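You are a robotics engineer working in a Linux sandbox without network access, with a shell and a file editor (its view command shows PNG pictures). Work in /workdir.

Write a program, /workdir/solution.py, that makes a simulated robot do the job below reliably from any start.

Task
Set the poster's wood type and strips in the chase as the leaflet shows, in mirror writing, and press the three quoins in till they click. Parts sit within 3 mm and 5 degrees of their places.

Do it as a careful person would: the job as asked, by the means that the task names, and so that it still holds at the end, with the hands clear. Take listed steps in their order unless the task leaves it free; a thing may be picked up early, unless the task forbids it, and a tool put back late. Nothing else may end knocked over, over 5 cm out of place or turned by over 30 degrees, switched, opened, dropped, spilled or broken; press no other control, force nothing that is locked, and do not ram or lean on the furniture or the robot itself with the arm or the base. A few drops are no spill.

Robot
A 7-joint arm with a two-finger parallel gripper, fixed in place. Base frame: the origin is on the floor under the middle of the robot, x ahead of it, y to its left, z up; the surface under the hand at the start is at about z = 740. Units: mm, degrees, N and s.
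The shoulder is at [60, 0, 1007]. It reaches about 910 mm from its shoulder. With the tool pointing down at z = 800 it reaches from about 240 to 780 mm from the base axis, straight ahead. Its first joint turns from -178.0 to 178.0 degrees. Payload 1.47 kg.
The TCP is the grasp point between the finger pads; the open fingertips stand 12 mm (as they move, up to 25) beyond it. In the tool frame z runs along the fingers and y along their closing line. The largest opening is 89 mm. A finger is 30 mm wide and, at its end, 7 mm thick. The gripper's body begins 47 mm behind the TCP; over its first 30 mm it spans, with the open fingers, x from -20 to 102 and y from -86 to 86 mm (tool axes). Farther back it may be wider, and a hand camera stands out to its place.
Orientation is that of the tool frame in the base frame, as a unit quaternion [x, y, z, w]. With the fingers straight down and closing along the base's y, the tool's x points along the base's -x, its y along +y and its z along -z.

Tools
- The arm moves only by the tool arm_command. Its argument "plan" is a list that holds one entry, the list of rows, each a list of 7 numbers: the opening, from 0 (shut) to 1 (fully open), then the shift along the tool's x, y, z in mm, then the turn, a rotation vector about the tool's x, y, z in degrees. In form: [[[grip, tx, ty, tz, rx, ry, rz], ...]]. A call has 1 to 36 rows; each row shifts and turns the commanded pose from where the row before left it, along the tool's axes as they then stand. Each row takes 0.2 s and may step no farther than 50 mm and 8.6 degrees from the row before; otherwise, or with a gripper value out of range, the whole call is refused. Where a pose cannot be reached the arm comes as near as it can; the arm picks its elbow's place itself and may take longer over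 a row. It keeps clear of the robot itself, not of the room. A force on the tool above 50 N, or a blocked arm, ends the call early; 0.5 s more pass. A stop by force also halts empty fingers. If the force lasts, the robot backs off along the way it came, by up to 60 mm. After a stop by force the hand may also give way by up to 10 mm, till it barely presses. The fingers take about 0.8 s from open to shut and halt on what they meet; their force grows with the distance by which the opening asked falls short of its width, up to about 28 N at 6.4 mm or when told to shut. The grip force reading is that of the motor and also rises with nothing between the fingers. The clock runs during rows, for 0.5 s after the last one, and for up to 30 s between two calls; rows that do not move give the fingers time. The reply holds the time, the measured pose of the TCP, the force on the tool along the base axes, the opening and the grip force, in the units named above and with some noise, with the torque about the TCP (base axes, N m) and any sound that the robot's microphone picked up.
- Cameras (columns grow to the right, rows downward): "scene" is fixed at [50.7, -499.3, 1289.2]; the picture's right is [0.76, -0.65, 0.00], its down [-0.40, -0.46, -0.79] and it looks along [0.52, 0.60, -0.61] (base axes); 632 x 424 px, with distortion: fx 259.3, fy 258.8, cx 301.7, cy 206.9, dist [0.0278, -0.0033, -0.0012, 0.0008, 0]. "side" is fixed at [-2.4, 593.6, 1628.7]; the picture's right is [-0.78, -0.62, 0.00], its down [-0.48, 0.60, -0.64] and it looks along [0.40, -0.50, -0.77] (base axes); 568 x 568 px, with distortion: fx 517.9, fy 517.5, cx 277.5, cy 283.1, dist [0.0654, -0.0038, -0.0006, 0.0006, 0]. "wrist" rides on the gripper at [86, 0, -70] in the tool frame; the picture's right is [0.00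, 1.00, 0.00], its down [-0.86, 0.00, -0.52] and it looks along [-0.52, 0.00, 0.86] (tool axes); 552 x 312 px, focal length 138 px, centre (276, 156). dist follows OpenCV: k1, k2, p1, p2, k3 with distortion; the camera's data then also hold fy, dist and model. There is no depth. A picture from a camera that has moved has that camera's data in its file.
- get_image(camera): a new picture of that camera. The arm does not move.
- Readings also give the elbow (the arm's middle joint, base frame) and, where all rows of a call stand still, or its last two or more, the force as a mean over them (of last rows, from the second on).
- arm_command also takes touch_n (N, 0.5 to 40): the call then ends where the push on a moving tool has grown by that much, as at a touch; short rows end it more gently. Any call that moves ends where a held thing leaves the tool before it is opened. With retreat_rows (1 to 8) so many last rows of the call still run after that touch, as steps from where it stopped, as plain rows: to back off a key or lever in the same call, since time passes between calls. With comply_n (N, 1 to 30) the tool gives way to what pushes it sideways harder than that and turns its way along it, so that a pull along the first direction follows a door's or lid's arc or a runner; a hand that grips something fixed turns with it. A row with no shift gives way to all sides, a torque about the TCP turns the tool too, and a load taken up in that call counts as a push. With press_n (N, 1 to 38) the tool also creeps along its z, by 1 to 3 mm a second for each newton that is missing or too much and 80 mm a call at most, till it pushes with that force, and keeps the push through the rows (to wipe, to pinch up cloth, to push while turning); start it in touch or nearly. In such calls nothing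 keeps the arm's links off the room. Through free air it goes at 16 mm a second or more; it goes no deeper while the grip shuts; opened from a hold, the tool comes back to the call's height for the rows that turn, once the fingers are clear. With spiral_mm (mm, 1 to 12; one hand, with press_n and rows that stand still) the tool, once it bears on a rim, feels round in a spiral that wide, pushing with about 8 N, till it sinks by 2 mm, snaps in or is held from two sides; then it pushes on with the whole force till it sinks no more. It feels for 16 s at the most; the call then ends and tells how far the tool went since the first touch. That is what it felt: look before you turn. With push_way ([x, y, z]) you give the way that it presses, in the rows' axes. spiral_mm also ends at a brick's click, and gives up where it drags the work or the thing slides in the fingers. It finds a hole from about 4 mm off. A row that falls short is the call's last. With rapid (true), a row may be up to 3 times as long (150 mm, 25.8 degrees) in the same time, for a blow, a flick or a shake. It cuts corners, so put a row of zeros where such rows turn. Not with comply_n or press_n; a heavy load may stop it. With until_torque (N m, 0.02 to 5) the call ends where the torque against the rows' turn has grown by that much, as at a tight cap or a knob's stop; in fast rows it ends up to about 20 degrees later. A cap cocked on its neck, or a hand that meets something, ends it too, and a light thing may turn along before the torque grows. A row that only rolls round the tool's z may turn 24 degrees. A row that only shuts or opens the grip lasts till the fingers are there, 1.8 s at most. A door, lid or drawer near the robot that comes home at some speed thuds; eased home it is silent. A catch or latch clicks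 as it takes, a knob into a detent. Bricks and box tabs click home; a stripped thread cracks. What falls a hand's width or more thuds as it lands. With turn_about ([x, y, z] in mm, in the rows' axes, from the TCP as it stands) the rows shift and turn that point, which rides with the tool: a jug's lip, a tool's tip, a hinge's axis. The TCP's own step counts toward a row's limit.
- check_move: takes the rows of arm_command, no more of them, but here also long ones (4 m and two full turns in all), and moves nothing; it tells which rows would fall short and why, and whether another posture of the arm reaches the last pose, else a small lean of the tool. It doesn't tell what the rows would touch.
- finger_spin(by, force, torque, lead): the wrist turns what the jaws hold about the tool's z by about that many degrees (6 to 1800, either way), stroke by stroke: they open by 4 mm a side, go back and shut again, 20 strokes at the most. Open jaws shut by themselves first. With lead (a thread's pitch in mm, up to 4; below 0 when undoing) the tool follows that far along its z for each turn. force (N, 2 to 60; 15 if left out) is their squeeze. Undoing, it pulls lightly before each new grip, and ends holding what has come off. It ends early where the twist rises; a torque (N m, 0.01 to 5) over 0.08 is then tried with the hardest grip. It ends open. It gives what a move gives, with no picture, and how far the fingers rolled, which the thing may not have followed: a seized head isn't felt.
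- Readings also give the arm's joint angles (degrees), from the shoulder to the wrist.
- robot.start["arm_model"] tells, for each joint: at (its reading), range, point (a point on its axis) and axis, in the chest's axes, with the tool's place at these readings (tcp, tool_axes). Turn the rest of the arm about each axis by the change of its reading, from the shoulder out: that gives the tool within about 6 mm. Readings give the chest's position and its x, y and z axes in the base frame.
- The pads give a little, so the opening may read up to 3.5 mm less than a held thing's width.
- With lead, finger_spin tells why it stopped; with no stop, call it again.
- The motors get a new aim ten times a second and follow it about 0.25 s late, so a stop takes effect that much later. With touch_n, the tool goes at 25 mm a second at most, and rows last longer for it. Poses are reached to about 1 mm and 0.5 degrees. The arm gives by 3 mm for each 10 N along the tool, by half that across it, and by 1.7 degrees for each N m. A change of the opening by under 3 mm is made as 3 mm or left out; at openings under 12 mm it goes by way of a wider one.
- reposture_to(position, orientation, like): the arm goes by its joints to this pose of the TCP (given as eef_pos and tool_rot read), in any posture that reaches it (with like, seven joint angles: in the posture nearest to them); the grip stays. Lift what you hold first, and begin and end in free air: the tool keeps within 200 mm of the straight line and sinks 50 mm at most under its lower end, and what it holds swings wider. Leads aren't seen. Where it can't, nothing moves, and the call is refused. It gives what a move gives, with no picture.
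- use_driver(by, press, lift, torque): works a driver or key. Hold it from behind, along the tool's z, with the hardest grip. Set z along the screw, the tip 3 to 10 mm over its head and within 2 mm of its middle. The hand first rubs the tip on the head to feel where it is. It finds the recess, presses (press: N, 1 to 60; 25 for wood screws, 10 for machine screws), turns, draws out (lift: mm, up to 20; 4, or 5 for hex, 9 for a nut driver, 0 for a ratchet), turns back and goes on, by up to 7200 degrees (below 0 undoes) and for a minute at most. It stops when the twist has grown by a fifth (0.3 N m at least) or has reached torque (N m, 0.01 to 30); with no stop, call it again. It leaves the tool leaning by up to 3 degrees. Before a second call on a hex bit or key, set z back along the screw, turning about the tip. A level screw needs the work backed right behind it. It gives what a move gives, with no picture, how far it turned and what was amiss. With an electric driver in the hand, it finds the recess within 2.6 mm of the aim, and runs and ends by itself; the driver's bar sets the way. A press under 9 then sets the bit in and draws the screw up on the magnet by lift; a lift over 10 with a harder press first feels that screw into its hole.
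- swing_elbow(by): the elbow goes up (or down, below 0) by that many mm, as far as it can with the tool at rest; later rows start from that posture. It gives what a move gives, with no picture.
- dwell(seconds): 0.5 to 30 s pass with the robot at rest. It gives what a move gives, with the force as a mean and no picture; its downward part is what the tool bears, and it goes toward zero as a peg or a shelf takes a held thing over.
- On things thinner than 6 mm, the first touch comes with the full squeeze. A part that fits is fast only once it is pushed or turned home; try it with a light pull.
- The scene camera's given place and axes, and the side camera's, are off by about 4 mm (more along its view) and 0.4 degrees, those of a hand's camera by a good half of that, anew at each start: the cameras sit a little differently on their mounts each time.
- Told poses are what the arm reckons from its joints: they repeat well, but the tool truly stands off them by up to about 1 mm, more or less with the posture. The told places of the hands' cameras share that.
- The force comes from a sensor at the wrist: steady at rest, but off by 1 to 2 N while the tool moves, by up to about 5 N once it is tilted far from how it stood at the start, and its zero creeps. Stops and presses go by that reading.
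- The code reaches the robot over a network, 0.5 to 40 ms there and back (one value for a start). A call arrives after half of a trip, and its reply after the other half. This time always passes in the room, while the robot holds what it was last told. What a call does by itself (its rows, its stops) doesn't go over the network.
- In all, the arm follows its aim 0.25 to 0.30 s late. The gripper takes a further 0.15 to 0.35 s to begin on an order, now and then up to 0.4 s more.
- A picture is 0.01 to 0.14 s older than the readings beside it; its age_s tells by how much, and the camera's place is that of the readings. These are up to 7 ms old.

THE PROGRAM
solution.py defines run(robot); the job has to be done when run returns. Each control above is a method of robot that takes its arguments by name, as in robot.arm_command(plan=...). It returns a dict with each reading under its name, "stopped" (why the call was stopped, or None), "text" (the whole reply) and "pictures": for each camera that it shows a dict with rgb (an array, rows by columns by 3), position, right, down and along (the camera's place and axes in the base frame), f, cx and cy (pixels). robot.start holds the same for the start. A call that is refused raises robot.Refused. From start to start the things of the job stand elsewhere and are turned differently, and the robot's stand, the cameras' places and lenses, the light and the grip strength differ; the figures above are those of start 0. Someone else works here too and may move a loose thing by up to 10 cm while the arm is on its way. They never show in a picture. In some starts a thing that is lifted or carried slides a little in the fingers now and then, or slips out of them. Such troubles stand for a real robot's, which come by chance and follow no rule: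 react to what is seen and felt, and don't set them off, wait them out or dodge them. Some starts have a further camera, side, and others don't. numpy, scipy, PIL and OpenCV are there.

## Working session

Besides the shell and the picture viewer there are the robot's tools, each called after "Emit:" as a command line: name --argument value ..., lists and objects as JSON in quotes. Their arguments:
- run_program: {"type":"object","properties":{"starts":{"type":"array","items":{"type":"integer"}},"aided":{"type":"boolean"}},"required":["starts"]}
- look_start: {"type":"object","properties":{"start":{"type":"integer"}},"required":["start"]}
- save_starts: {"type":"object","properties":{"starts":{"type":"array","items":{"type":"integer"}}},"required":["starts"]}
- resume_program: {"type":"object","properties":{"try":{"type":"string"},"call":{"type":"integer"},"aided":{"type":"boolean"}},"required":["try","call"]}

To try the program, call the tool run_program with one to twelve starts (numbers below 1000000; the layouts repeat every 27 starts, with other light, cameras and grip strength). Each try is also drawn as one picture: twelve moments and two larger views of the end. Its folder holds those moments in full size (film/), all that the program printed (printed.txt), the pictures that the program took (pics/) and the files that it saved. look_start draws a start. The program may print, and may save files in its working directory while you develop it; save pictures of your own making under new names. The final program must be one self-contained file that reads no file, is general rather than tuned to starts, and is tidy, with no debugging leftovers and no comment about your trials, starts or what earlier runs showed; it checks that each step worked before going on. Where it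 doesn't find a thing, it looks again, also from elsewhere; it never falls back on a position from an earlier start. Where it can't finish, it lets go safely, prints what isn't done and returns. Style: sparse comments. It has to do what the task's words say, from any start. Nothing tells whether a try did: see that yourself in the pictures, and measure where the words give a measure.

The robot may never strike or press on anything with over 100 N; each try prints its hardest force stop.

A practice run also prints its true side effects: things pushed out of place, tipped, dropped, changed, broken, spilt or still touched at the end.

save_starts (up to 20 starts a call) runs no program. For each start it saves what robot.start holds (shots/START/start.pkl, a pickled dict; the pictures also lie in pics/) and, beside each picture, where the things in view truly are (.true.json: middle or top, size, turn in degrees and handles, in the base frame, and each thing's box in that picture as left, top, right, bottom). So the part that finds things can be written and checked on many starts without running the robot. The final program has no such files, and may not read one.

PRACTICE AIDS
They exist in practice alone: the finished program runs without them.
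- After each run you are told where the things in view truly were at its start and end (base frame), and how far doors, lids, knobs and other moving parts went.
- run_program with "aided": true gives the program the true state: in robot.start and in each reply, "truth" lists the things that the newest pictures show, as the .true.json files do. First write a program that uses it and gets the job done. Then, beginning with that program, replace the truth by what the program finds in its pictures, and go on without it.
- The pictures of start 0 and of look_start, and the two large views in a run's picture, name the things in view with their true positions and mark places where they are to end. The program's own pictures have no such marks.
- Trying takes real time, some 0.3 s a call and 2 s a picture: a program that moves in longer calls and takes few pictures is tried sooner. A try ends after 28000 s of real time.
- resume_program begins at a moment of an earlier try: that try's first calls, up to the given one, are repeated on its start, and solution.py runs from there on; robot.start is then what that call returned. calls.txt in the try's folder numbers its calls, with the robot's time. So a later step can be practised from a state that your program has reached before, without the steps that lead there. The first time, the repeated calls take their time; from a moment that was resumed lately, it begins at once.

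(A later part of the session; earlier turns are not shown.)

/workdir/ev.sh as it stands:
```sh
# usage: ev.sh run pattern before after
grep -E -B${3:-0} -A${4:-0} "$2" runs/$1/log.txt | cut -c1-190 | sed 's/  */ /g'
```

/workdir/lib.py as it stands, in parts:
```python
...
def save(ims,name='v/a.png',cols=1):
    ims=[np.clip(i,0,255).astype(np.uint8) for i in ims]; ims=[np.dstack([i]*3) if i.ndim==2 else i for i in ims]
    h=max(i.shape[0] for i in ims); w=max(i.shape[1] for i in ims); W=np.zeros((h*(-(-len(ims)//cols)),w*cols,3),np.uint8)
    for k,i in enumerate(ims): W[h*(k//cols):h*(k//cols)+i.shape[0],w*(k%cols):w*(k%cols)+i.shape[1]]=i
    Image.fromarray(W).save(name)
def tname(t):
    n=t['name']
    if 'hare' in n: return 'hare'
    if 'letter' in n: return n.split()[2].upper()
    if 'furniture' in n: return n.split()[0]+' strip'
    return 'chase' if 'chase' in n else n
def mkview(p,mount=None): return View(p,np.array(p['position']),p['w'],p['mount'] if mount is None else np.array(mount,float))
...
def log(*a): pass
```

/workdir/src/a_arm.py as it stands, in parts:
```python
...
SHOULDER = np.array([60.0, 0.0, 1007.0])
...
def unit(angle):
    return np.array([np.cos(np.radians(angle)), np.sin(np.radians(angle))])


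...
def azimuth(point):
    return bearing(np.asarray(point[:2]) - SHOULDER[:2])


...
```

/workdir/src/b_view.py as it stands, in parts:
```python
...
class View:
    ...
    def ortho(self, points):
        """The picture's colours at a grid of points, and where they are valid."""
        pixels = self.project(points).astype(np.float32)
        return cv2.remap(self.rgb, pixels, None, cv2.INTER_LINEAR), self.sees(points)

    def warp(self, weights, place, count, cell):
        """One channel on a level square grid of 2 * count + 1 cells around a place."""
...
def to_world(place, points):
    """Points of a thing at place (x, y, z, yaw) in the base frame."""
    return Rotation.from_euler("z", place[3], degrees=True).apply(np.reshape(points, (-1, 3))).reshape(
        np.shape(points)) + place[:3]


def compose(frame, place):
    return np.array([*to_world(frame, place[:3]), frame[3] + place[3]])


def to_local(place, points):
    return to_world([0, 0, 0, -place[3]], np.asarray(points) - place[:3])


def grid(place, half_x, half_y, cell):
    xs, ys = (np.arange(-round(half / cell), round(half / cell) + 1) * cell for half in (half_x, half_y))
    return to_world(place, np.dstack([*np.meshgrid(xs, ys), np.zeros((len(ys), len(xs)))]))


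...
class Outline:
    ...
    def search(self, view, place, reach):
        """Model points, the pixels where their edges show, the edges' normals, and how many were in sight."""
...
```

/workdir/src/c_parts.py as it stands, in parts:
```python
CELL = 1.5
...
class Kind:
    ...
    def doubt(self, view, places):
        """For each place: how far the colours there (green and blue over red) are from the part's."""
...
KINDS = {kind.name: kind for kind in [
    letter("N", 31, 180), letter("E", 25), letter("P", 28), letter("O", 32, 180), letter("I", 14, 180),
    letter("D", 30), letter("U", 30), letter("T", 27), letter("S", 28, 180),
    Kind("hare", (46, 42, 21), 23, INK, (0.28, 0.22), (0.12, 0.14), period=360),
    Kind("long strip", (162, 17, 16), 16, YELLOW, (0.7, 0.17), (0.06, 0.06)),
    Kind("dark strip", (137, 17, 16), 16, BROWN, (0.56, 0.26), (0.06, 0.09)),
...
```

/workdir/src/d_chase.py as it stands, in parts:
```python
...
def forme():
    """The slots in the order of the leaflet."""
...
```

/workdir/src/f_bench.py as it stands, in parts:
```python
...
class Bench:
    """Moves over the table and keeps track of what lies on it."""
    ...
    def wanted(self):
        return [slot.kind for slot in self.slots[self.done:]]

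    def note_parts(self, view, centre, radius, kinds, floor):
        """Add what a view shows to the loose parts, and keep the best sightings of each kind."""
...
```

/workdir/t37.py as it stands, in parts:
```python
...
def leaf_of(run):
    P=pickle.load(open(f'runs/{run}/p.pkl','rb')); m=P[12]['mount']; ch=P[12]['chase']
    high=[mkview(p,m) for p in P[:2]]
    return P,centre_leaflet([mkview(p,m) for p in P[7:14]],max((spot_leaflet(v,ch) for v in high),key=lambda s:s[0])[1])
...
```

View /workdir/runs/024_start88/film.png

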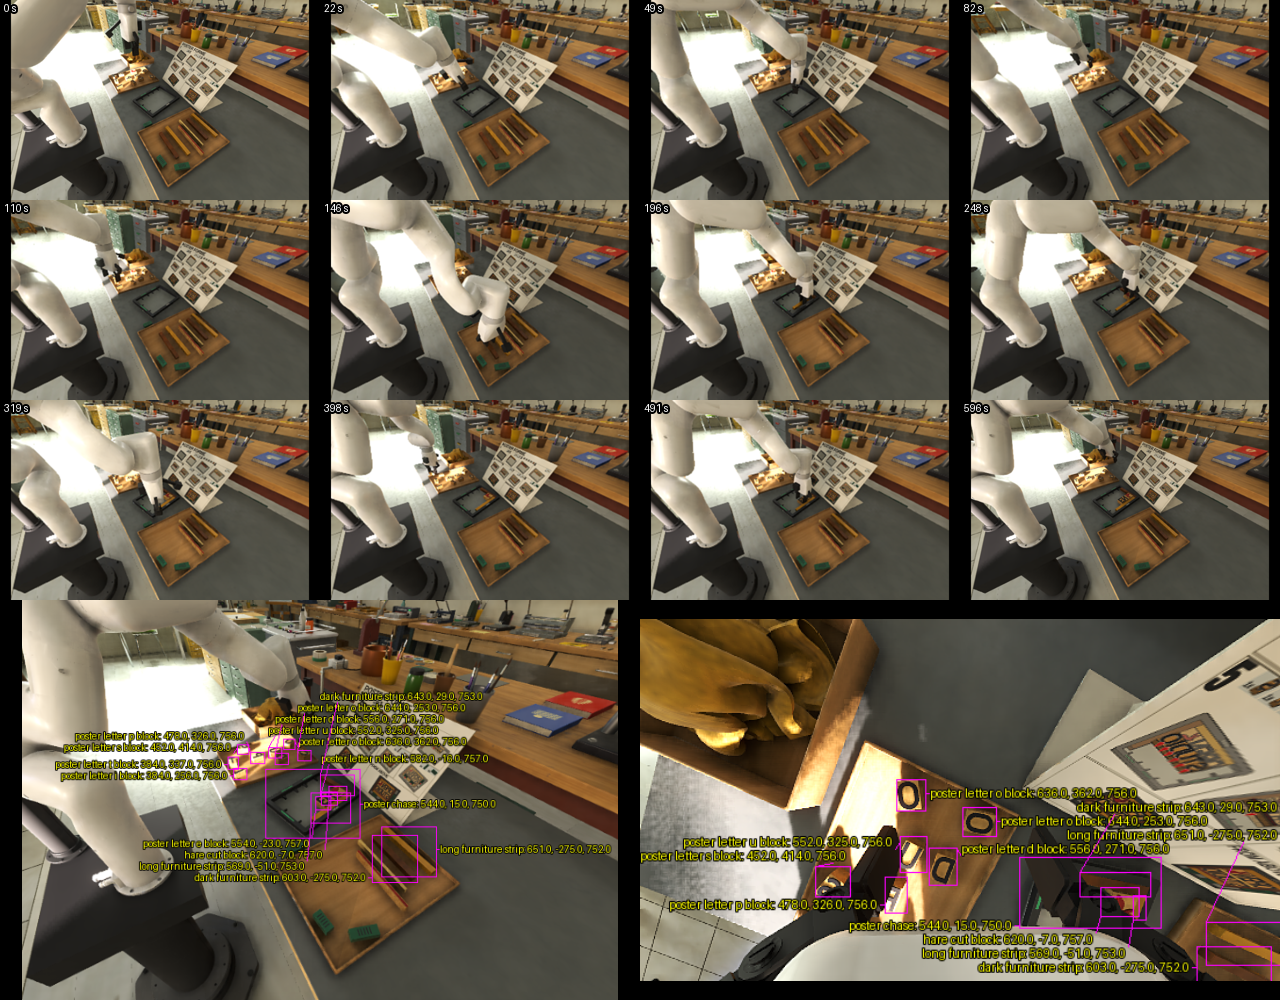

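```bash
cd /workdir && cat > t46.py <<'E'
from lib import *
P=pickle.load(open('runs/024_start88/p.pkl','rb'))
p=P[39]; im=p['rgb']; print(im.reshape(-1,3).max(0), np.percentile(im.reshape(-1,3),[50,90,97,99],axis=0))
v=mkview(p)
for i in (13,14,38,39,70):
  p=P[i]; v=mkview(p)
  for t in p['truth']:
    n=tname(t)
    if n in KINDS and KINDS[n].is_type:
        k=KINDS[n]; best=None
        for f in (0,180):
            pl=np.array([*t['centre'][:2],743.5,t['yaw']+f]); 
            c=[v.ortho(to_world(pl,s)[None]) for s in (k.inside,k.outside)]
            if c[0][1].mean()<.9: continue
            a,b=(np.median(x[0][0],0) for x in c)
            if best is None or (a-b)@k.weights>best[0]: best=((a-b)@k.weights,a,b)
        if best: print(i,n,np.round(best[0]),best[1].round(),best[2].round())
E
python t46.py; cat t40.py
```

```text
[255 252 250] [[155. 143. 116.]
 [243. 230. 202.]
 [246. 243. 222.]
 [249. 246. 242.]]
13 O 93.0 [61. 45. 33.] [225. 183. 108.]
13 P 83.0 [91. 72. 61.] [241. 238. 200.]
13 E 54.0 [35. 23. 13.] [141. 101.  51.]
13 N 50.0 [39. 29. 18.] [132.  97.  47.]
13 hare 71.0 [234.  83.  63.] [238. 235. 198.]
13 S 82.0 [85. 65. 47.] [211. 194. 126.]
13 U 91.0 [75. 59. 39.] [232. 209. 138.]
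13 D 51.0 [36. 24. 12.] [136.  97.  48.]
13 I 51.0 [166. 152. 137.] [251. 236. 191.]
13 O 52.0 [34. 29. 22.] [130.  95.  48.]
14 O 88.0 [60. 42. 23.] [215. 176.  99.]
14 D 45.0 [42. 28. 13.] [126.  91.  43.]
14 O 49.0 [26. 17.  7.] [120.  89.  45.]
38 P 84.0 [75. 62. 59.] [233. 232. 202.]
38 E 48.0 [34. 27. 19.] [127.  94.  51.]
38 N 42.0 [33. 28. 23.] [117.  85.  47.]
38 S 96.0 [81. 67. 64.] [212. 201. 128.]
38 U 95.0 [64. 53. 49.] [221. 178.  98.]
38 D 45.0 [33. 28. 22.] [115.  86.  43.]
39 P 99.0 [73. 63. 62.] [245. 245. 200.]
39 E 46.0 [35. 31. 25.] [124.  89.  44.]
39 N 52.0 [36. 29. 25.] [130.  92.  44.]
70 E 51.0 [50. 42. 31.] [147. 109.  59.]
70 N -5.0 [139. 107.  55.] [139.  95.  43.]
70 hare 56.0 [105.  27.  19.] [143. 101.  48.]
70 T 55.0 [87. 68. 36.] [208. 199. 162.]
70 I 65.0 [116.  96.  84.] [239. 233. 202.]
# benchmark of logged sightings: recompute measure() and compare with truth
from lib import *
import re
from multiprocessing import Pool
def log(*a): pass
def one(run):
    P=pickle.load(open(f'runs/{run}/p.pkl','rb')); out=[]
    if not P[-1].get('truth'): return out
    b=Bench.__new__(Bench); lastT={}
    for l in open(f'runs/{run}/log.txt'):
        m=re.match(r'\[(\d+)\|\d+\]\s+seen (.+?) \[(.+?)\] (\S+) (\S+)',l)
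        if not m: continue
        n=int(m[1]); kind=KINDS[m[2]]; place=np.array(m[3].split(),float); views=[mkview(p) for p in P[n-2:n]]
        b.chase=P[n-1]['chase']; b.table=b.chase[2]-21
        start=np.r_[place[:2]+[1,-1],b.table+4,place[3]+2]
        pl,share=b.measure(views,Part(kind,start))
        T=[t for p in P[n-2:n] for t in (p['truth'] or []) if tname(t)==kind.name]
        err=None
        if kind.is_type or 'strip' in kind.name:
            err=np.array([99,99,99,99.])
            if T:
                t=min(T,key=lambda t:np.linalg.norm(np.array(t['centre'][:2])-pl[:2]))
                err=np.r_[to_local([*t['centre'][:2],0,t['yaw']],pl[:3])[:2],pl[2]-t['foot_top_z'][0],wrap(pl[3]-t['yaw'],180)]
        out.append((run,n,kind.name,float(m[4]),float(m[5]),share,err))
    return out
if __name__=='__main__':
    runs=[r.split('/')[1] for r in sorted(glob.glob('runs/017*')+glob.glob('runs/019*')+glob.glob('runs/02[1-9]*'))]
    R=sum(Pool(2).map(one,runs),[]); pickle.dump(R,open('R40.pkl','wb'))
    real=[r for r in R if r[6] is not None and np.abs(r[6][:2]).max()<7]; fake=[r for r in R if r[6] is not None and np.abs(r[6][:2]).max()>=7]
    for name,sel in (('type',lambda k:KINDS[k].is_type),('long',lambda k:k=='long strip'),('dark',lambda k:k=='dark strip')):
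        E=np.array([r[6] for r in real if sel(r[2])]); S=np.array([r[5] for r in real if sel(r[2])])
        print(name,len(E),'rms',np.sqrt((E**2).mean(0)),'p99',np.percentile(np.abs(E),99,axis=0),'share pct',np.percentile(S,[0,1,5,50]))
    print('lowest real',[(r[0][4:],r[1],r[2],r[3],round(float(r[5]),2)) for r in sorted(real,key=lambda r:r[5])[:12]])
    print('lowest real score',[(r[0][4:],r[1],r[2],r[3],round(float(r[5]),2)) for r in sorted(real,key=lambda r:r[3])[:8]])
    lone=[r for r in fake if not any(q[0]==r[0] and q[1]==r[1] for q in real)]
    print('fake alone',[(r[0][4:],r[1],r[2],r[3],round(float(r[5]),2)) for r in sorted(lone,key=lambda r:-r[5]-r[3])[:14]])
    print('rivals',[(r[0][4:],r[1],r[2],r[3],round(float(r[5]),2)) for r in sorted([r for r in fake if not any(r is q for q in lone)],key=lambda r:-r[5]-r[3])[:8]])
    for k in ('reglet','rule','short quoin','long quoin'): print(k,sorted((round(float(r[5]),2),r[3]) for r in R if r[2]==k)[:6])
```

```bash
cd /workdir && cat > t46.py <<'E'
from lib import *
import os
n=0
for f in sorted(glob.glob('runs/0[12]*/p.pkl')):
    try: P=pickle.load(open(f,'rb'))
    except: continue
    if not P or 'chase' not in P[-1] or P[-1]['chase'] is None: continue
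    ch=P[-1]['chase']; sat=[]; n+=1
    for p in P[:15]:
        v=mkview(p); a=azimuth(ch)
        pts=grid([*(ch[:2]+0*unit(a)),744,a],110,420,6); c,ok=v.ortho(pts)
        if ok.sum()>500: sat.append(((c[...,0]>228)&(c[...,1]>215)&ok).sum()/ok.sum())
    print(f.split('/')[1],round(max(sat),2),end='; ') if max(sat)>0.01 else None
print(n)
E
python t46.py; cat shots/3/pics/000_scene.true.json | head -c 600; cat shots/3/pics/000_scene.json
```

```text
014_start3 0.01; 017_start33 0.01; 019_start39 0.02; 019_start60 0.01; 022_start46 0.01; 023_start60 0.01; 024_start88 0.09; 51
{"time_s": 0.0, "things": [{"name": "poster chase", "centre": [512.0, 69.0, 750.0], "size": [245.0, 185.0, 21.0], "yaw": 101.0, "tilt": 0, "foot_top_z": [740.0, 761.0], "box": [321, 185, 403, 270]}, {"name": "poster letter o block", "centre": [673.0, 341.0, 752.0], "size": [32.0, 42.0, 23.0], "yaw": 32.0, "tilt": 0, "foot_top_z": [740.0, 763.0], "box": [256, 266, 270, 286]}, {"name": "poster letter p block", "centre": [402.0, 371.0, 756.0], "size": [28.0, 42.0, 23.0], "yaw": -87.0, "tilt": 0, "foot_top_z": [744.0, 767.0], "box": [351, 327, 376, 351]}, {"name": "poster letter e block", "centre"{"position": [400.4, 649.2, 1449.1], "right": [-0.8845, -0.4665, 0.0], "down": [-0.3469, 0.6576, -0.6688], "along": [0.312, -0.5915, -0.7435], "f": 318.0, "cx": 301.7, "cy": 206.9, "fy": 317.5, "dist": [0.0278, -0.0033, -0.0012, 0.0008, 0], "model": "radial", "age_s": 0.029}
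```

Emit:
save_starts --starts '[200,201,202,203,204,205,206,207,208,209,210,211,212,213,214,215,216,217,218,219]'

```text
shots/200: start.pkl, pics/000_scene.true.json, pics/000_wrist.true.json, pics/000_side.true.json
shots/201: start.pkl, pics/000_scene.true.json, pics/000_wrist.true.json, pics/000_side.true.json
shots/202: start.pkl, pics/000_scene.true.json, pics/000_wrist.true.json, pics/000_side.true.json
shots/203: start.pkl, pics/000_scene.true.json, pics/000_wrist.true.json, pics/000_side.true.json
shots/204: start.pkl, pics/000_scene.true.json, pics/000_wrist.true.json, pics/000_side.true.json
shots/205: start.pkl, pics/000_scene.true.json, pics/000_wrist.true.json, pics/000_side.true.json
shots/206: start.pkl, pics/000_scene.true.json, pics/000_wrist.true.json, pics/000_side.true.json
shots/207: start.pkl, pics/000_scene.true.json, pics/000_wrist.true.json, pics/000_side.true.json
shots/208: start.pkl, pics/000_scene.true.json, pics/000_wrist.true.json, pics/000_side.true.json
shots/209: start.pkl, pics/000_scene.true.json, pics/000_wrist.true.json, pics/000_side.true.json
shots/210: start.pkl, pics/000_scene.true.json, pics/000_wrist.true.json, pics/000_side.true.json
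shots/211: start.pkl, pics/000_scene.true.json, pics/000_wrist.true.json, pics/000_side.true.json
shots/212: start.pkl, pics/000_scene.true.json, pics/000_wrist.true.json, pics/000_side.true.json
shots/213: start.pkl, pics/000_scene.true.json, pics/000_wrist.true.json, pics/000_side.true.json
shots/214: start.pkl, pics/000_scene.true.json, pics/000_wrist.true.json, pics/000_side.true.json
shots/215: start.pkl, pics/000_scene.true.json, pics/000_wrist.true.json, pics/000_side.true.json
shots/216: start.pkl, pics/000_scene.true.json, pics/000_wrist.true.json, pics/000_side.true.json
shots/217: start.pkl, pics/000_scene.true.json, pics/000_wrist.true.json, pics/000_side.true.json
shots/218: start.pkl, pics/000_scene.true.json, pics/000_wrist.true.json, pics/000_side.true.json
shots/219: start.pkl, pics/000_scene.true.json, pics/000_wrist.true.json, pics/000_side.true.json
```

```bash
cd /workdir && cat > t47.py <<'E'
from lib import *
import json,os
ims=[]
for s in sys.argv[1:]:
    d=f'shots/{s}/pics/000_scene'; c=json.load(open(d+'.json')); T=json.load(open(d+'.true.json'))['things']; im=np.array(Image.open(d+'.png').convert('RGB'))
    ch=[t for t in T if 'chase' in t['name']]
    if not ch: continue
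    ch=np.array(ch[0]['centre']); a=azimuth(ch)
    pts=grid([*ch[:2],744,a+90],480,170,4); L=(pts-c['position'])@np.array([c['right'],c['down'],c['along']]).T
    px=(L[...,:2]/L[...,2:]*c['f']+[c['cx'],c['cy']]).astype(np.float32); o=cv2.remap(im,px,None,cv2.INTER_LINEAR)
    cv2.putText(o,s,(2,12),0,.45,(0,255,255)); ims.append(o)
save(ims,cols=5)
E
python t47.py $(ls shots)
```

```text
(no output)
```

View /workdir/v/a.png

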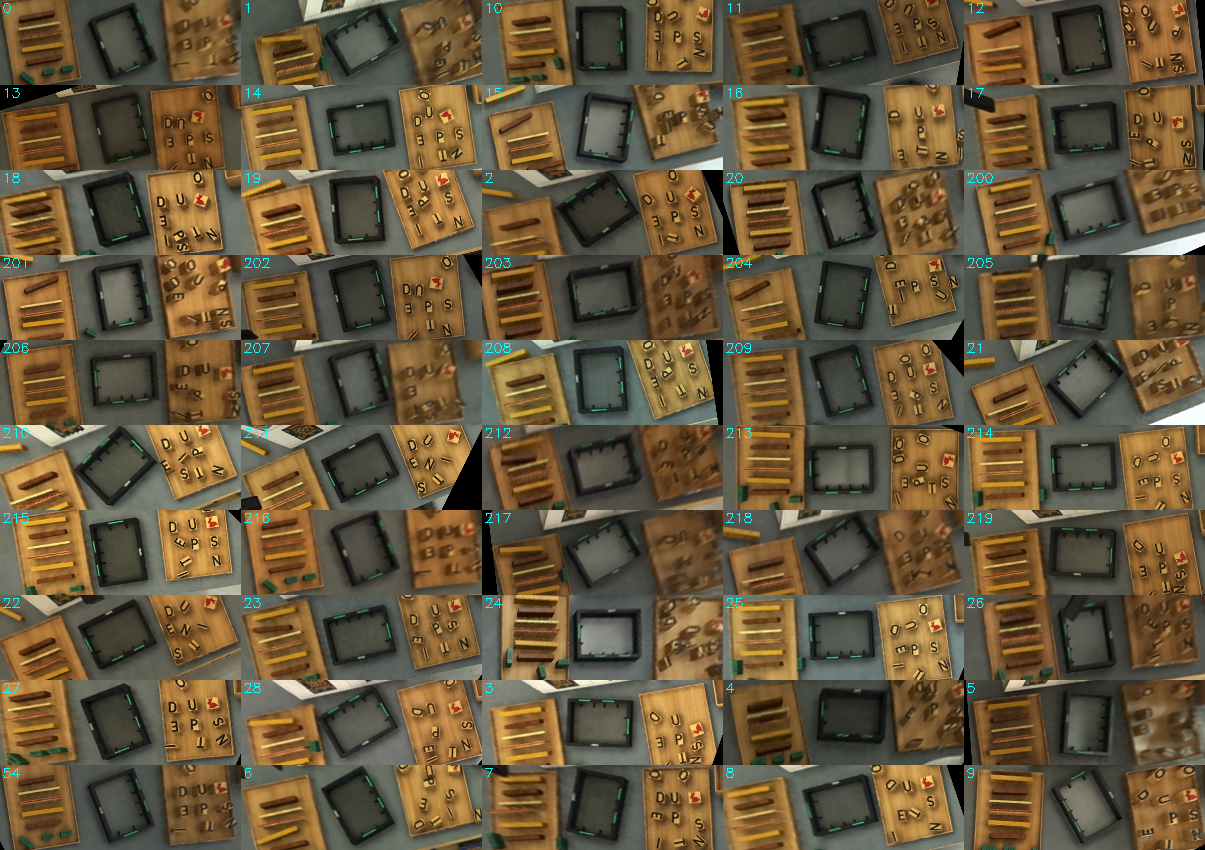

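```bash
cd /workdir && grep -h "  rest " runs/0{19,21,22,24}*/log.txt | awk '{print $NF}' | sort -n | uniq -c | tr '\n' ';'; echo; cat > t48.py <<'E'
# survey benchmark: first survey of each run against the truth
from t37 import *
import re
from multiprocessing import Pool
def one(run):
    P,L=leaf_of(run); lines=open(f'runs/{run}/log.txt').read().split('\n')
    m=[re.match(r'\[(\d+)\|\d+\] survey (\d+)',l) for l in lines]; m=[x for x in m if x][0]; n,k=int(m[1]),int(m[2])
    b=Bench.__new__(Bench); b.chase=P[n-1]['chase']; b.table=b.chase[2]-21; b.leaflet=L; b.slots,b.done,b.loose,b.mirages=forme(),0,[],[]
    T={}
    for p in P[n-k:n]:
        v=mkview(p); pitch=p['pose'][4]; way=unit(azimuth(v.position))
        b.note_parts(v,v.position[:2]+(4*pitch-45)*way,240,b.wanted(),b.table+4)
        for t in p.get('truth') or []: T[(tname(t),*np.round(np.array(t['centre'][:2])/4))]=t
    miss=[k.name for k in b.wanted()]; out=[]
    for p in b.loose:
        miss.remove(p.kind.name); c=[t for t in T.values() if tname(t)==p.kind.name]
        if c and min(np.linalg.norm(np.array(t['centre'][:2])-p.place[:2]) for t in c)>14: out.append(f'WRONG {p.kind.name} {p.score:.2f} {p.place.round()}')
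        elif p.score<(0.76 if p.kind.is_type else 0.7): out.append(f'{p.kind.name}:{p.score:.2f}')
    return run,miss,out
if __name__=='__main__':
    runs=sys.argv[1:] or [r.split('/')[1] for r in sorted(glob.glob('runs/019*')+glob.glob('runs/02[124-9]*'))]
    for run,miss,out in Pool(2).map(one,runs):
        if miss or out: print(run,'MISSING '+str(miss) if miss else '',*out)
E
cat t37.py | head -20; nproc; time python t48.py
```

```text
      2 0.03;      7 0.04;     10 0.05;     13 0.06;     11 0.07;      5 0.08;      3 0.09;      1 0.11;      3 0.12;      1 0.14;      1 0.16;      1 0.2;      1 0.26;
from lib import *
def leaf_of(run):
    P=pickle.load(open(f'runs/{run}/p.pkl','rb')); m=P[12]['mount']; ch=P[12]['chase']
    high=[mkview(p,m) for p in P[:2]]
    return P,centre_leaflet([mkview(p,m) for p in P[7:14]],max((spot_leaflet(v,ch) for v in high),key=lambda s:s[0])[1])
def poly(L):
    w=LEAFLET_WIDTH/2; h=LEAFLET_HEIGHT*0.6
    return to_world(L,np.array([[0,-w,0],[0,w,0],[h*LEAFLET_LEAN,w,h],[h*LEAFLET_LEAN,-w,h]]))
if __name__=='__main__':
    P,L=leaf_of('021_start60'); print(L)
    ims=[]
    for i in (49,52,55,98):
        v=mkview(P[i]); ims.append(draw(v,[poly(L)],k=2)[:500,300:1104])
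    save(ims,cols=2)
    for g,pl in ((Grip(KINDS['O'],180,-6.4,(30,0),10,13.5),[804.4,355.7,739.7,169.6]),(Grip(KINDS['O'],0,0,(35,-12),5,13.5),[821.5,394.1,739.7,28.1])):
        pose=g.pose(np.array(pl))
        print([round(leaflet_gap(L,tool_points(raised(pose,pose[2]+dz),hand_points(g.opening))),1) for dz in (0,10,20,30,60)], to_local(L,pl[:3]))
2
019_start39 MISSING ['S']
019_start41  long quoin:0.56
019_start63 MISSING ['N'] I:0.76
022_start49 MISSING ['long strip']
022_start51  WRONG dark strip 0.55 [763. 255. 743. 137.]
022_start52 MISSING ['short quoin']
022_start53  WRONG dark strip 0.59 [168. 819. 744.  47.] WRONG I 0.74 [468. 154. 744.  45.]
024_start53  WRONG dark strip 0.64 [732. 267. 744.  45.]
024_start84  short quoin:0.54
024_start88 MISSING ['P', 'U', 'T'] S:0.71 N:0.68 WRONG I 0.87 [ 398. -149.  743.   90.]
024_start89  N:0.75 short quoin:0.64
real	4m50.656s
user	8m47.931s
sys	0m1.332s
```

```bash
cd /workdir && cat > t49.py <<'E'
# for truth parts of a kind in given pics: raw correlation, doubt, colours
from lib import *
def probe(run,idx,name):
    P=pickle.load(open(f'runs/{run}/p.pkl','rb')); k=KINDS[name]
    for i in idx:
        p=P[i]; v=mkview(p,P[14]['mount'])
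        for t in p['truth'] or []:
            if tname(t)!=name: continue
            best=(-1,)
            for f in ((0,180) if k.period==360 else (0,)):
              for dy in (-3,0,3):
                pl=np.array([*t['centre'][:2],t['foot_top_z'][0]+k.top,t['yaw']+f+dy]); n=int((k.size[0]/2+12)/CELL)
                s=cv2.matchTemplate(v.warp(k.weights,pl,n,CELL),k.template,cv2.TM_CCOEFF_NORMED); c=np.array(s.shape)//2; s=s[c[0]-3:c[0]+4,c[1]-3:c[1]+4]
                r,q=np.unravel_index(s.argmax(),s.shape); at=compose(pl,[(q-3)*CELL,(r-3)*CELL,-k.top,0])
                if s.max()>best[0]: best=(s.max(),at)
            at=best[1]; c=[v.ortho(to_world(at,s)[None]) for s in (k.inside,k.outside)]
            if c[1][1].mean()<.9: continue
            a,b=(np.median(x[0][0],0) for x in c); slant=np.linalg.norm(at[:2]-v.position[:2])/(v.position[2]-at[2])
            print(run,i,name,t['centre'][:2],'corr %.2f doubt %.2f slant %.2f'%(best[0],k.doubt(v,at[None])[0],.08*slant**2),a.round(),b.round(),'dist',np.linalg.norm(at[:2]-v.position[:2]).round())
if __name__=='__main__':
    probe('024_start53',range(7,14),'dark strip'); probe('022_start51',range(7,14),'dark strip'); probe('022_start49',range(7,14),'long strip'); probe('019_start39',range(7,14),'S'); probe('019_start63',range(7,14),'N')
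    for n in 'PUTNSI': probe('024_start88',[12,13,14,38,39],n)
E
python t49.py | cut -c5-
```

```text
start53 8 dark strip [646.0, 344.0] corr 0.77 doubt 0.00 slant 0.04 [94. 50. 25.] [92. 52. 27.] dist 174.0
start53 10 dark strip [523.0, 221.0] corr 0.92 doubt 0.00 slant 0.08 [114.  58.  25.] [109.  67.  32.] dist 246.0
start53 11 dark strip [523.0, 221.0] corr 0.64 doubt 0.00 slant 0.38 [118.  63.  32.] [122.  70.  33.] dist 545.0
start51 9 dark strip [569.0, 109.0] corr 0.55 doubt 0.03 slant 0.42 [61. 38. 21.] [52. 38. 19.] dist 572.0
start51 10 dark strip [569.0, 109.0] corr 0.92 doubt 0.00 slant 0.09 [57. 32. 13.] [48. 34. 16.] dist 272.0
start51 12 dark strip [692.0, 232.0] corr 0.46 doubt 0.03 slant 0.04 [51. 31. 18.] [55. 38. 21.] dist 166.0
start51 12 dark strip [569.0, 109.0] corr 0.94 doubt 0.00 slant 0.00 [54. 30. 11.] [48. 33. 16.] dist 27.0
start49 9 long strip [427.0, -125.0] corr 0.98 doubt 0.00 slant 0.00 [169. 116.  24.] [95. 60. 27.] dist 41.0
start49 10 long strip [427.0, -125.0] corr 0.95 doubt 0.00 slant 0.11 [201. 138.  30.] [120.  78.  35.] dist 293.0
start39 10 S [309.0, 432.0] corr 0.84 doubt 0.08 slant 0.20 [42. 34. 23.] [191. 159. 106.] dist 391.0
start63 10 N [357.0, 407.0] corr 0.85 doubt 0.00 slant 0.21 [51. 48. 43.] [187. 145.  82.] dist 404.0
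start88 13 P [478.0, 326.0] corr 0.85 doubt 1.11 slant 0.00 [90. 72. 61.] [241. 239. 197.] dist 19.0
start88 38 P [478.0, 326.0] corr 0.90 doubt 1.01 slant 0.07 [75. 63. 59.] [233. 232. 199.] dist 149.0
start88 39 P [478.0, 326.0] corr 0.91 doubt 0.92 slant 0.07 [73. 63. 62.] [245. 245. 201.] dist 128.0
start88 13 U [552.0, 325.0] corr 0.84 doubt 0.42 slant 0.00 [73. 56. 35.] [240. 229. 148.] dist 57.0
start88 38 U [552.0, 325.0] corr 0.81 doubt 0.10 slant 0.11 [61. 51. 50.] [226. 199. 119.] dist 181.0
start88 12 T [384.0, 337.0] corr 0.83 doubt 0.78 slant 0.00 [72. 59. 50.] [227. 226. 171.] dist 43.0
start88 13 N [387.0, 410.0] corr 0.69 doubt 0.00 slant 0.03 [36. 25. 16.] [130.  95.  52.] dist 144.0
start88 38 N [387.0, 410.0] corr 0.64 doubt 0.00 slant 0.02 [33. 28. 25.] [115.  84.  43.] dist 82.0
start88 39 N [387.0, 410.0] corr 0.68 doubt 0.00 slant 0.00 [31. 29. 27.] [120.  85.  38.] dist 20.0
start88 13 S [452.0, 414.0] corr 0.86 doubt 0.50 slant 0.01 [80. 61. 45.] [234. 222. 154.] dist 107.0
start88 38 S [452.0, 414.0] corr 0.84 doubt 0.15 slant 0.01 [79. 67. 66.] [226. 192. 132.] dist 57.0Traceback (most recent call last):
  File "/workdir/t49.py", line 22, in <module>
    for n in 'PUTNSI': probe('024_start88',[12,13,14,38,39],n)
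                       ~~~~~^^^^^^^^^^^^^^^^^^^^^^^^^^^^^^^^^^
  File "/workdir/t49.py", line 13, in probe
    s=cv2.matchTemplate(v.warp(k.weights,pl,n,CELL),k.template,cv2.TM_CCOEFF_NORMED); c=np.array(s.shape)//2; s=s[c[0]-3:c[0]+4,c[1]-3:c[1]+4]
cv2.error: OpenCV(4.12.0) /io/opencv/modules/imgproc/src/templmatch.cpp:1179: error: (-215:Assertion failed) _img.size().height <= _templ.size().height && _img.size().width <= _templ.size().width in function 'matchTemplate'
```

```bash
cd /workdir && cat > t50.py <<'E'
from lib import *
import json,re
L={}
for f in sorted(glob.glob('runs/0[12]*/log.txt')):
    s=int(f.split('start')[1].split('/')[0])%27; m=re.search(r'\] leaflet \[(.+?)\]',open(f).read())
    if m: L[s]=np.array(m[1].split(),float)
im=np.full((800,1300,3),255,np.uint8); q=lambda p:(int(650-p[1]),int(450-p[0]))
for s in sorted(L):
    T=sum((json.load(open(f))['things'] for f in glob.glob(f'shots/{s}/pics/*.true.json')),[]); ch=[t for t in T if 'chase' in t['name']][0]['centre']
    fr=np.r_[ch[:2],0,L[s][3]]; print(s,'r',round(np.hypot(ch[0]-60,ch[1])),'az',round(azimuth(ch)),'leaf',round(L[s][3]),to_local(fr,L[s][:3])[:2].round(),end=' | ')
    cv2.circle(im,q(to_local(fr,SHOULDER)),3,(0,0,0),-1)
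    for t in T:
        if 'chase' not in t['name']: cv2.circle(im,q(to_local(fr,t['centre'])),3,(200,0,0) if 'strip' in t['name'] else (0,0,200),-1)
for k in range(-600,601,100): cv2.line(im,q((k,-650)),q((k,650)),(0,150,0) if k==0 else (200,200,200)); cv2.line(im,q((-400,k)),q((450,k)),(0,150,0) if k==0 else (200,200,200))
save([cv2.resize(im,None,fx=.7,fy=.7,interpolation=cv2.INTER_AREA)])
E
python t50.py
```

```text
0 r 373 az 2 leaf -1 [229. -15.] | 1 r 526 az 13 leaf 0 [142.   3.] | 3 r 457 az 9 leaf 0 [154.  -3.] | 4 r 512 az 53 leaf 39 [212.  87.] | 5 r 487 az 8 leaf -1 [172. -87.] | 7 r 484 az 2 leaf -2 [168.  -2.] | 8 r 428 az 12 leaf -3 [184.  52.] | 9 r 431 az 3 leaf 0 [175.  -8.] | 10 r 430 az 5 leaf -1 [227.  42.] | 17 r 470 az 4 leaf 0 [184.   4.] | 18 r 495 az 10 leaf 0 [169. -19.] | 19 r 489 az 14 leaf 0 [181.  15.] | 20 r 601 az 50 leaf 48 [181.  21.] | 21 r 467 az 22 leaf 0 [172.  -3.] | 22 r 451 az 24 leaf -1 [188. -17.] | 23 r 519 az 57 leaf 42 [223. -43.] | 24 r 529 az 44 leaf 41 [187. 123.] | 25 r 537 az 48 leaf 49 [190. -27.] | 26 r 553 az 54 leaf 42 [221.  36.] | 
```

View /workdir/v/a.png

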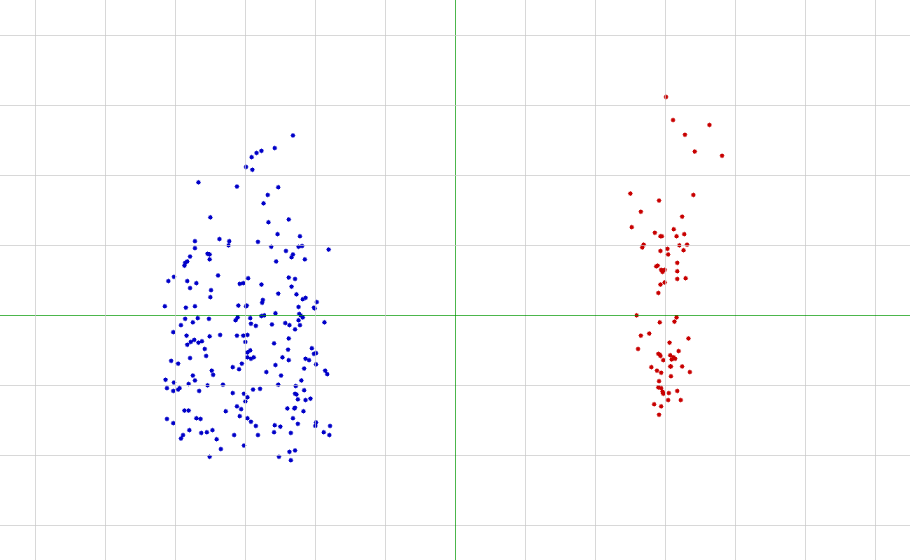

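```bash
cd /workdir && sh ev.sh 024_start81 "STOP" 5 5; echo; sh ev.sh 024_start85 "SHORT|HALTED|DRAWN" 1 1; echo; sh ev.sh 024_start89 "MISSED|LOST|SEARCH|SURVEY" 2 0; echo;  sh ev.sh 024_start82 "LOST|BUMP" 2 2
```

```text
[3|10] STOP stopped in row 14: the force on the tool passed its limit at 50 N (the readings are from after the stop); the commanded pose is now the measured one 1.30
[7|19] chase [ 433.5 14.2 760.8 161.1] [ 0.2 0. -6.4 -0.1 0. -0. ] 0.95 offset [-0.9 1.3 -0.7]
[7|19] leaflet [662.2 -4.1 739.8 -0.8]
[14|33] survey 7 missing []
[14|33] dark strip [ 544.1 -314.6 743.8 81.5]
[16|37] seen dark strip [ 544.1 -314.8 743.8 82. ] 0.95 0.97 [ 0. -0.2 0. 0.5]

[79|463] seen dark strip [ 797.8 380.8 739.7 115.2] 0.80 0.86 [-1. 16.8 -4. -0.3]
[79|466] SHORT [54.9 26.6 -1.7 -0. -0. 0.2] time_s: 688.0
eef_pos: [803.5, 369.0, 770.6]
--
chest axes: [[1.0, 0.0, 0.0], [0.0, 1.0, 0.0], [0.0, 0.0, 1.0]]
[79|466] DRAWN 60 [-17.2 -8.1 0.2 0. 0. 0. ]
[79|467] long strip [ 789.4 361.5 739.7 115.2]
[79|468] SHORT [ 72. 34.4 -41.4 0.2 -0.2 -0.1] time_s: 691.0
eef_pos: [807.9, 370.8, 819.9]
--
chest axes: [[1.0, 0.0, 0.0], [0.0, 1.0, 0.0], [0.0, 0.0, 1.0]]
[79|468] HALTED None [ 807.5 370. 819.7 25.2 35. 0. ] [ 735.9 336.4 861.3 25.2 35. 0. ]
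[79|470] SHORT [344.5 171.4 -80.4 -1. 34.8 -0.2] time_s: 692.9
eef_pos: [807.8, 371.0, 849.3]
--
[81|475] seen dark strip [ 781.3 357.8 776.6 115. ] 0.78 0.77 [-8.2 -3.8 36.9 -0.2]
[81|478] DRAWN 40 [-54.4 -25.4 1. 0. 0. 0. ]
[81|479] long strip [ 738.7 337.9 739.7 115. ]

[29|126] seen I [ 330.2 440.5 743.9 14.8] 0.77 0.70 [ 9.9 2.8 0. -3.2]
[29|129] grip 0 0.00 (0, 0) 10 13.50 w 0.00 [-0.1 -0.3 0.2 0.1 0.1 0.1]
[29|129] MISSED
[29|131] LOST N
[30|134] SEARCH 1 [(array([ 334.9, 376.6, 743.9, 18. ]), np.float64(0.82))]
--
[96|558] z short quoin -4.40 0 0.20
[96|558] seen short quoin [ 395. 57.5 739.9 102.2] 0.54 0.26 [ 1.8 -0. -4. 20.4]
[96|558] LOST short quoin
[97|561] SEARCH 1 [(array([ 407.2, 140.5, 765.9, 90. ]), np.float64(0.71))]
--
[99|565] z short quoin 47.10 5 0.59
[99|565] seen short quoin [ 409.1 160.2 792. 87.7] 0.63 0.59 [ 1.9 19.7 26.1 -2.3]
[99|565] LOST short quoin
[101|570] SEARCH 2 [(array([ 387.4, 64.2, 765.9, 98.2]), np.float64(0.57))]
[101|570] short quoin [ 387.4 64.2 765.9 98.2]
[103|574] LOST short quoin
[104|577] SEARCH 1 []
[111|591] SURVEY 7 missing [] short quoin:0.58
[111|591] short quoin [476.1 -29.8 743.9 0. ]
[113|595] LOST short quoin
[114|598] SEARCH 1 [(array([317.9, -51.2, 743.9, 57.3]), np.float64(0.93))]
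[125|620] SURVEY 11 missing []

[50|274] O [ 368.8 68.2 743.7 15. ]
[50|276] POSTURE [147.8, 2.0, -131.3, 124.9, 1.6, 56.5, -1.3] [30.6, -1.4, -13.7, 125.0, -0.3, 56.4, 0.3] [-0.5 0.5 -0.9 0. 0. 0.1]
[52|280] LOST O
[53|283] SEARCH 1 [(array([392.9, -6. , 743.7, 18. ]), np.float64(0.81))]
[53|283] O [392.9 -6. 743.7 18. ]
--
[63|345] grip 0 -6.00 (0, 0) 5 13.50 w 42.00 [-0.1 -0.1 -0.2 -0.1 -0.2 -0.2]
[64|348] hand [ 0.1 -0.3] 0.20 0.58 42.00
[64|350] BUMP 7.02
[64|353] stage 0.00 42.00
[64|360] feel [-0.4 -1.1 0. 1. ] 2
```

```bash
cd /workdir && head -14 runs/024_start81/calls.txt; cat > solution.py <<'E'
def run(robot):
    print(robot.start["text"][:420])
    for k in range(3):
        r = robot.arm_command(plan=[[[0, 0, 0, 0.5, 0, 0, 0]] * 24], touch_n=2.5)
        print(r["stopped"], r["eef_pos"], r["wrist_force"], r["gripper_width"])
        r = robot.arm_command(plan=[[[0, 0, 0, -7, 0, 0, 0]]])
E
```

```text
1 5.6 s arm_command
2 5.6 s get_image
3 7.5 s arm_command
4 7.5 s get_image
5 12.3 s arm_command
6 12.3 s get_image
7 15.0 s arm_command
8 18.7 s arm_command
9 19.8 s arm_command
10 23.1 s arm_command
11 23.8 s arm_command
12 25.7 s arm_command
13 25.7 s get_image
14 30.2 s arm_command
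```

Emit:
resume_program --try "024_start81" --call 9

```text
start 81: the program ran to its end; ended at 33 s after 6 calls; force stops 2, the hardest at 50 N; side effects: none; picture: runs/026_start81/film.png
truly, at the start (base frame, mm): poster chase middle [433.0, 14.0, 750.0], turned 161.0 degrees; poster letter o block middle [569.0, 279.0, 756.0], turned 48.0 degrees; poster letter p block middle [408.0, 326.0, 756.0], turned -90.0 degrees; poster letter e block middle [403.0, 252.0, 756.0], turned 85.0 degrees; poster letter n block middle [346.0, 429.0, 756.0], turned -35.0 degrees; hare cut block middle [487.0, 396.0, 756.0], turned -96.0 degrees; poster letter s block middle [414.0, 417.0, 756.0], turned 158.0 degrees; poster letter t block middle [338.0, 347.0, 756.0], turned 96.0 degrees; poster letter u block middle [482.0, 321.0, 756.0], turned -97.0 degrees; poster letter d block middle [477.0, 247.0, 756.0], turned -90.0 degrees; poster letter i block middle [329.0, 231.0, 756.0], turned 178.0 degrees; poster letter o block middle [668.0, 294.0, 752.0], turned -7.0 degrees; long furniture strip middle [686.0, -318.0, 748.0], turned 90.0 degrees; long furniture strip middle [419.0, -299.0, 752.0], turned -96.0 degrees; dark furniture strip middle [544.0, -315.0, 752.0], turned -98.0 degrees; dark furniture strip middle [371.0, -293.0, 752.0], turned -98.0 degrees
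truly, at the end (base frame, mm): poster chase middle [433.0, 14.0, 750.0], turned 161.0 degrees; poster letter o block middle [569.0, 279.0, 756.0], turned 48.0 degrees; poster letter p block middle [408.0, 326.0, 756.0], turned -90.0 degrees; poster letter e block middle [403.0, 252.0, 756.0], turned 85.0 degrees; poster letter n block middle [346.0, 429.0, 756.0], turned -35.0 degrees; hare cut block middle [487.0, 396.0, 756.0], turned -96.0 degrees; poster letter s block middle [414.0, 417.0, 756.0], turned 158.0 degrees; poster letter t block middle [338.0, 347.0, 756.0], turned 96.0 degrees; poster letter u block middle [482.0, 321.0, 756.0], turned -97.0 degrees; poster letter d block middle [477.0, 247.0, 756.0], turned -90.0 degrees; poster letter i block middle [329.0, 231.0, 756.0], turned 178.0 degrees; poster letter o block middle [668.0, 294.0, 752.0], turned -7.0 degrees; long furniture strip middle [686.0, -318.0, 748.0], turned 90.0 degrees; long furniture strip middle [419.0, -299.0, 752.0], turned -96.0 degrees; dark furniture strip middle [544.0, -315.0, 752.0], turned -98.0 degrees; dark furniture strip middle [371.0, -293.0, 752.0], turned -98.0 degrees
time_s: 19.8
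eef_pos: [405.4, 12.9, 776.1]
tool_rot: [1.0, 0.022, 0.0, 0.001]
wrist_force: [-0.1, 0.1, -0.1]
ft_torque: [0.0, 0.0, 0.01]
gripper_width: 0.0
grasp_force: 21.7
joint angles: [-27.5, 0.3, 29.6, 154.6, -0.6, 25.2, 0.2]
elbow: [114.0, 1.1, 1300.0]
joints allow a turn about the tool's z of: [170.0, -170.0]
chest position: [0.0, -0.0, 1006.9]
chest axes: [[1.0, 0.0, 0.0], [0.0, 1.0, 0.0], [0.0, 0.0, 1.0]]
stopped in row 14: the force on the tool passed its limit at 50 N (the readings are from after the stop); the commanded pose is now the measured one [405.5, 13.3, 769.7] [-0.2, -0.6, 1.2] 1.3
stopped in row 17: the force on the tool changed by as much as was asked; the commanded pose now lies on the row's line, as far along as the tool got [405.9, 13.9, 769.5] [0.1, 0.2, 0.5] 0.0
stopped in row 16: the force on the tool passed its limit at 50 N (the readings are from after the stop); the commanded pose is now the measured one [405.5, 13.7, 769.5] [0.2, 0.0, 0.9] 0.0
```

```bash
cd /workdir; cat > solution.py <<'E'
def run(robot):
    for g in (18 / 88.8, 0):
      robot.arm_command(plan=[[[g, 0, 0, -1, 0, 0, 0]] * 3])
      for k in range(7):
        r = robot.arm_command(plan=[[[g, 0, 0, 0.5, 0, 0, 0]] * 28], touch_n=2.5)
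        print(r["stopped"][8:50], r["eef_pos"][2], r["wrist_force"][2], r["gripper_width"])
        r = robot.arm_command(plan=[[[g, 0, 0, -6 - .13 * k, 0, 0, 0]]])
E
```

```text
(no output)
```

Emit:
resume_program --try "024_start81" --call 9

```text
start 81: the program ran to its end; ended at 85 s after 30 calls; force stops 0; side effects: none; picture: runs/027_start81/film.png
truly, at the start (base frame, mm): poster chase middle [433.0, 14.0, 750.0], turned 161.0 degrees; poster letter o block middle [569.0, 279.0, 756.0], turned 48.0 degrees; poster letter p block middle [408.0, 326.0, 756.0], turned -90.0 degrees; poster letter e block middle [403.0, 252.0, 756.0], turned 85.0 degrees; poster letter n block middle [346.0, 429.0, 756.0], turned -35.0 degrees; hare cut block middle [487.0, 396.0, 756.0], turned -96.0 degrees; poster letter s block middle [414.0, 417.0, 756.0], turned 158.0 degrees; poster letter t block middle [338.0, 347.0, 756.0], turned 96.0 degrees; poster letter u block middle [482.0, 321.0, 756.0], turned -97.0 degrees; poster letter d block middle [477.0, 247.0, 756.0], turned -90.0 degrees; poster letter i block middle [329.0, 231.0, 756.0], turned 178.0 degrees; poster letter o block middle [668.0, 294.0, 752.0], turned -7.0 degrees; long furniture strip middle [686.0, -318.0, 748.0], turned 90.0 degrees; long furniture strip middle [419.0, -299.0, 752.0], turned -96.0 degrees; dark furniture strip middle [544.0, -315.0, 752.0], turned -98.0 degrees; dark furniture strip middle [371.0, -293.0, 752.0], turned -98.0 degrees
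truly, at the end (base frame, mm): poster chase middle [433.0, 14.0, 750.0], turned 161.0 degrees; poster letter o block middle [569.0, 279.0, 756.0], turned 48.0 degrees; poster letter p block middle [408.0, 326.0, 756.0], turned -90.0 degrees; poster letter e block middle [403.0, 252.0, 756.0], turned 85.0 degrees; poster letter n block middle [346.0, 429.0, 756.0], turned -35.0 degrees; hare cut block middle [487.0, 396.0, 756.0], turned -96.0 degrees; poster letter s block middle [414.0, 417.0, 756.0], turned 158.0 degrees; poster letter t block middle [338.0, 347.0, 756.0], turned 96.0 degrees; poster letter u block middle [482.0, 321.0, 756.0], turned -97.0 degrees; poster letter d block middle [477.0, 247.0, 756.0], turned -90.0 degrees; poster letter i block middle [329.0, 231.0, 756.0], turned 178.0 degrees; poster letter o block middle [668.0, 294.0, 752.0], turned -7.0 degrees; long furniture strip middle [686.0, -318.0, 748.0], turned 90.0 degrees; long furniture strip middle [419.0, -299.0, 752.0], turned -96.0 degrees; dark furniture strip middle [544.0, -315.0, 752.0], turned -98.0 degrees; dark furniture strip middle [371.0, -293.0, 752.0], turned -98.0 degrees
in row 19: the force on the tool changed b 770.6 0.7 18.1
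in row 14: the force on the tool changed b 770.4 0.4 18.1
in row 14: the force on the tool changed b 770.4 0.6 18.1
in row 16: the force on the tool changed b 770.4 0.6 18.1
in row 15: the force on the tool changed b 770.1 0.7 18.1
in row 15: the force on the tool changed b 770.4 0.6 18.1
in row 17: the force on the tool changed b 770.5 0.7 18.1
in row 25: the force on the tool changed b 769.5 0.7 0.0
in row 15: the force on the tool changed b 769.6 0.4 0.0
in row 16: the force on the tool changed b 769.4 0.3 0.0
in row 15: the force on the tool changed b 769.6 0.7 0.0
in row 16: the force on the tool changed b 769.5 0.6 0.0
in row 16: the force on the tool changed b 769.6 0.2 0.0
in row 17: the force on the tool changed b 769.5 0.3 0.0
```

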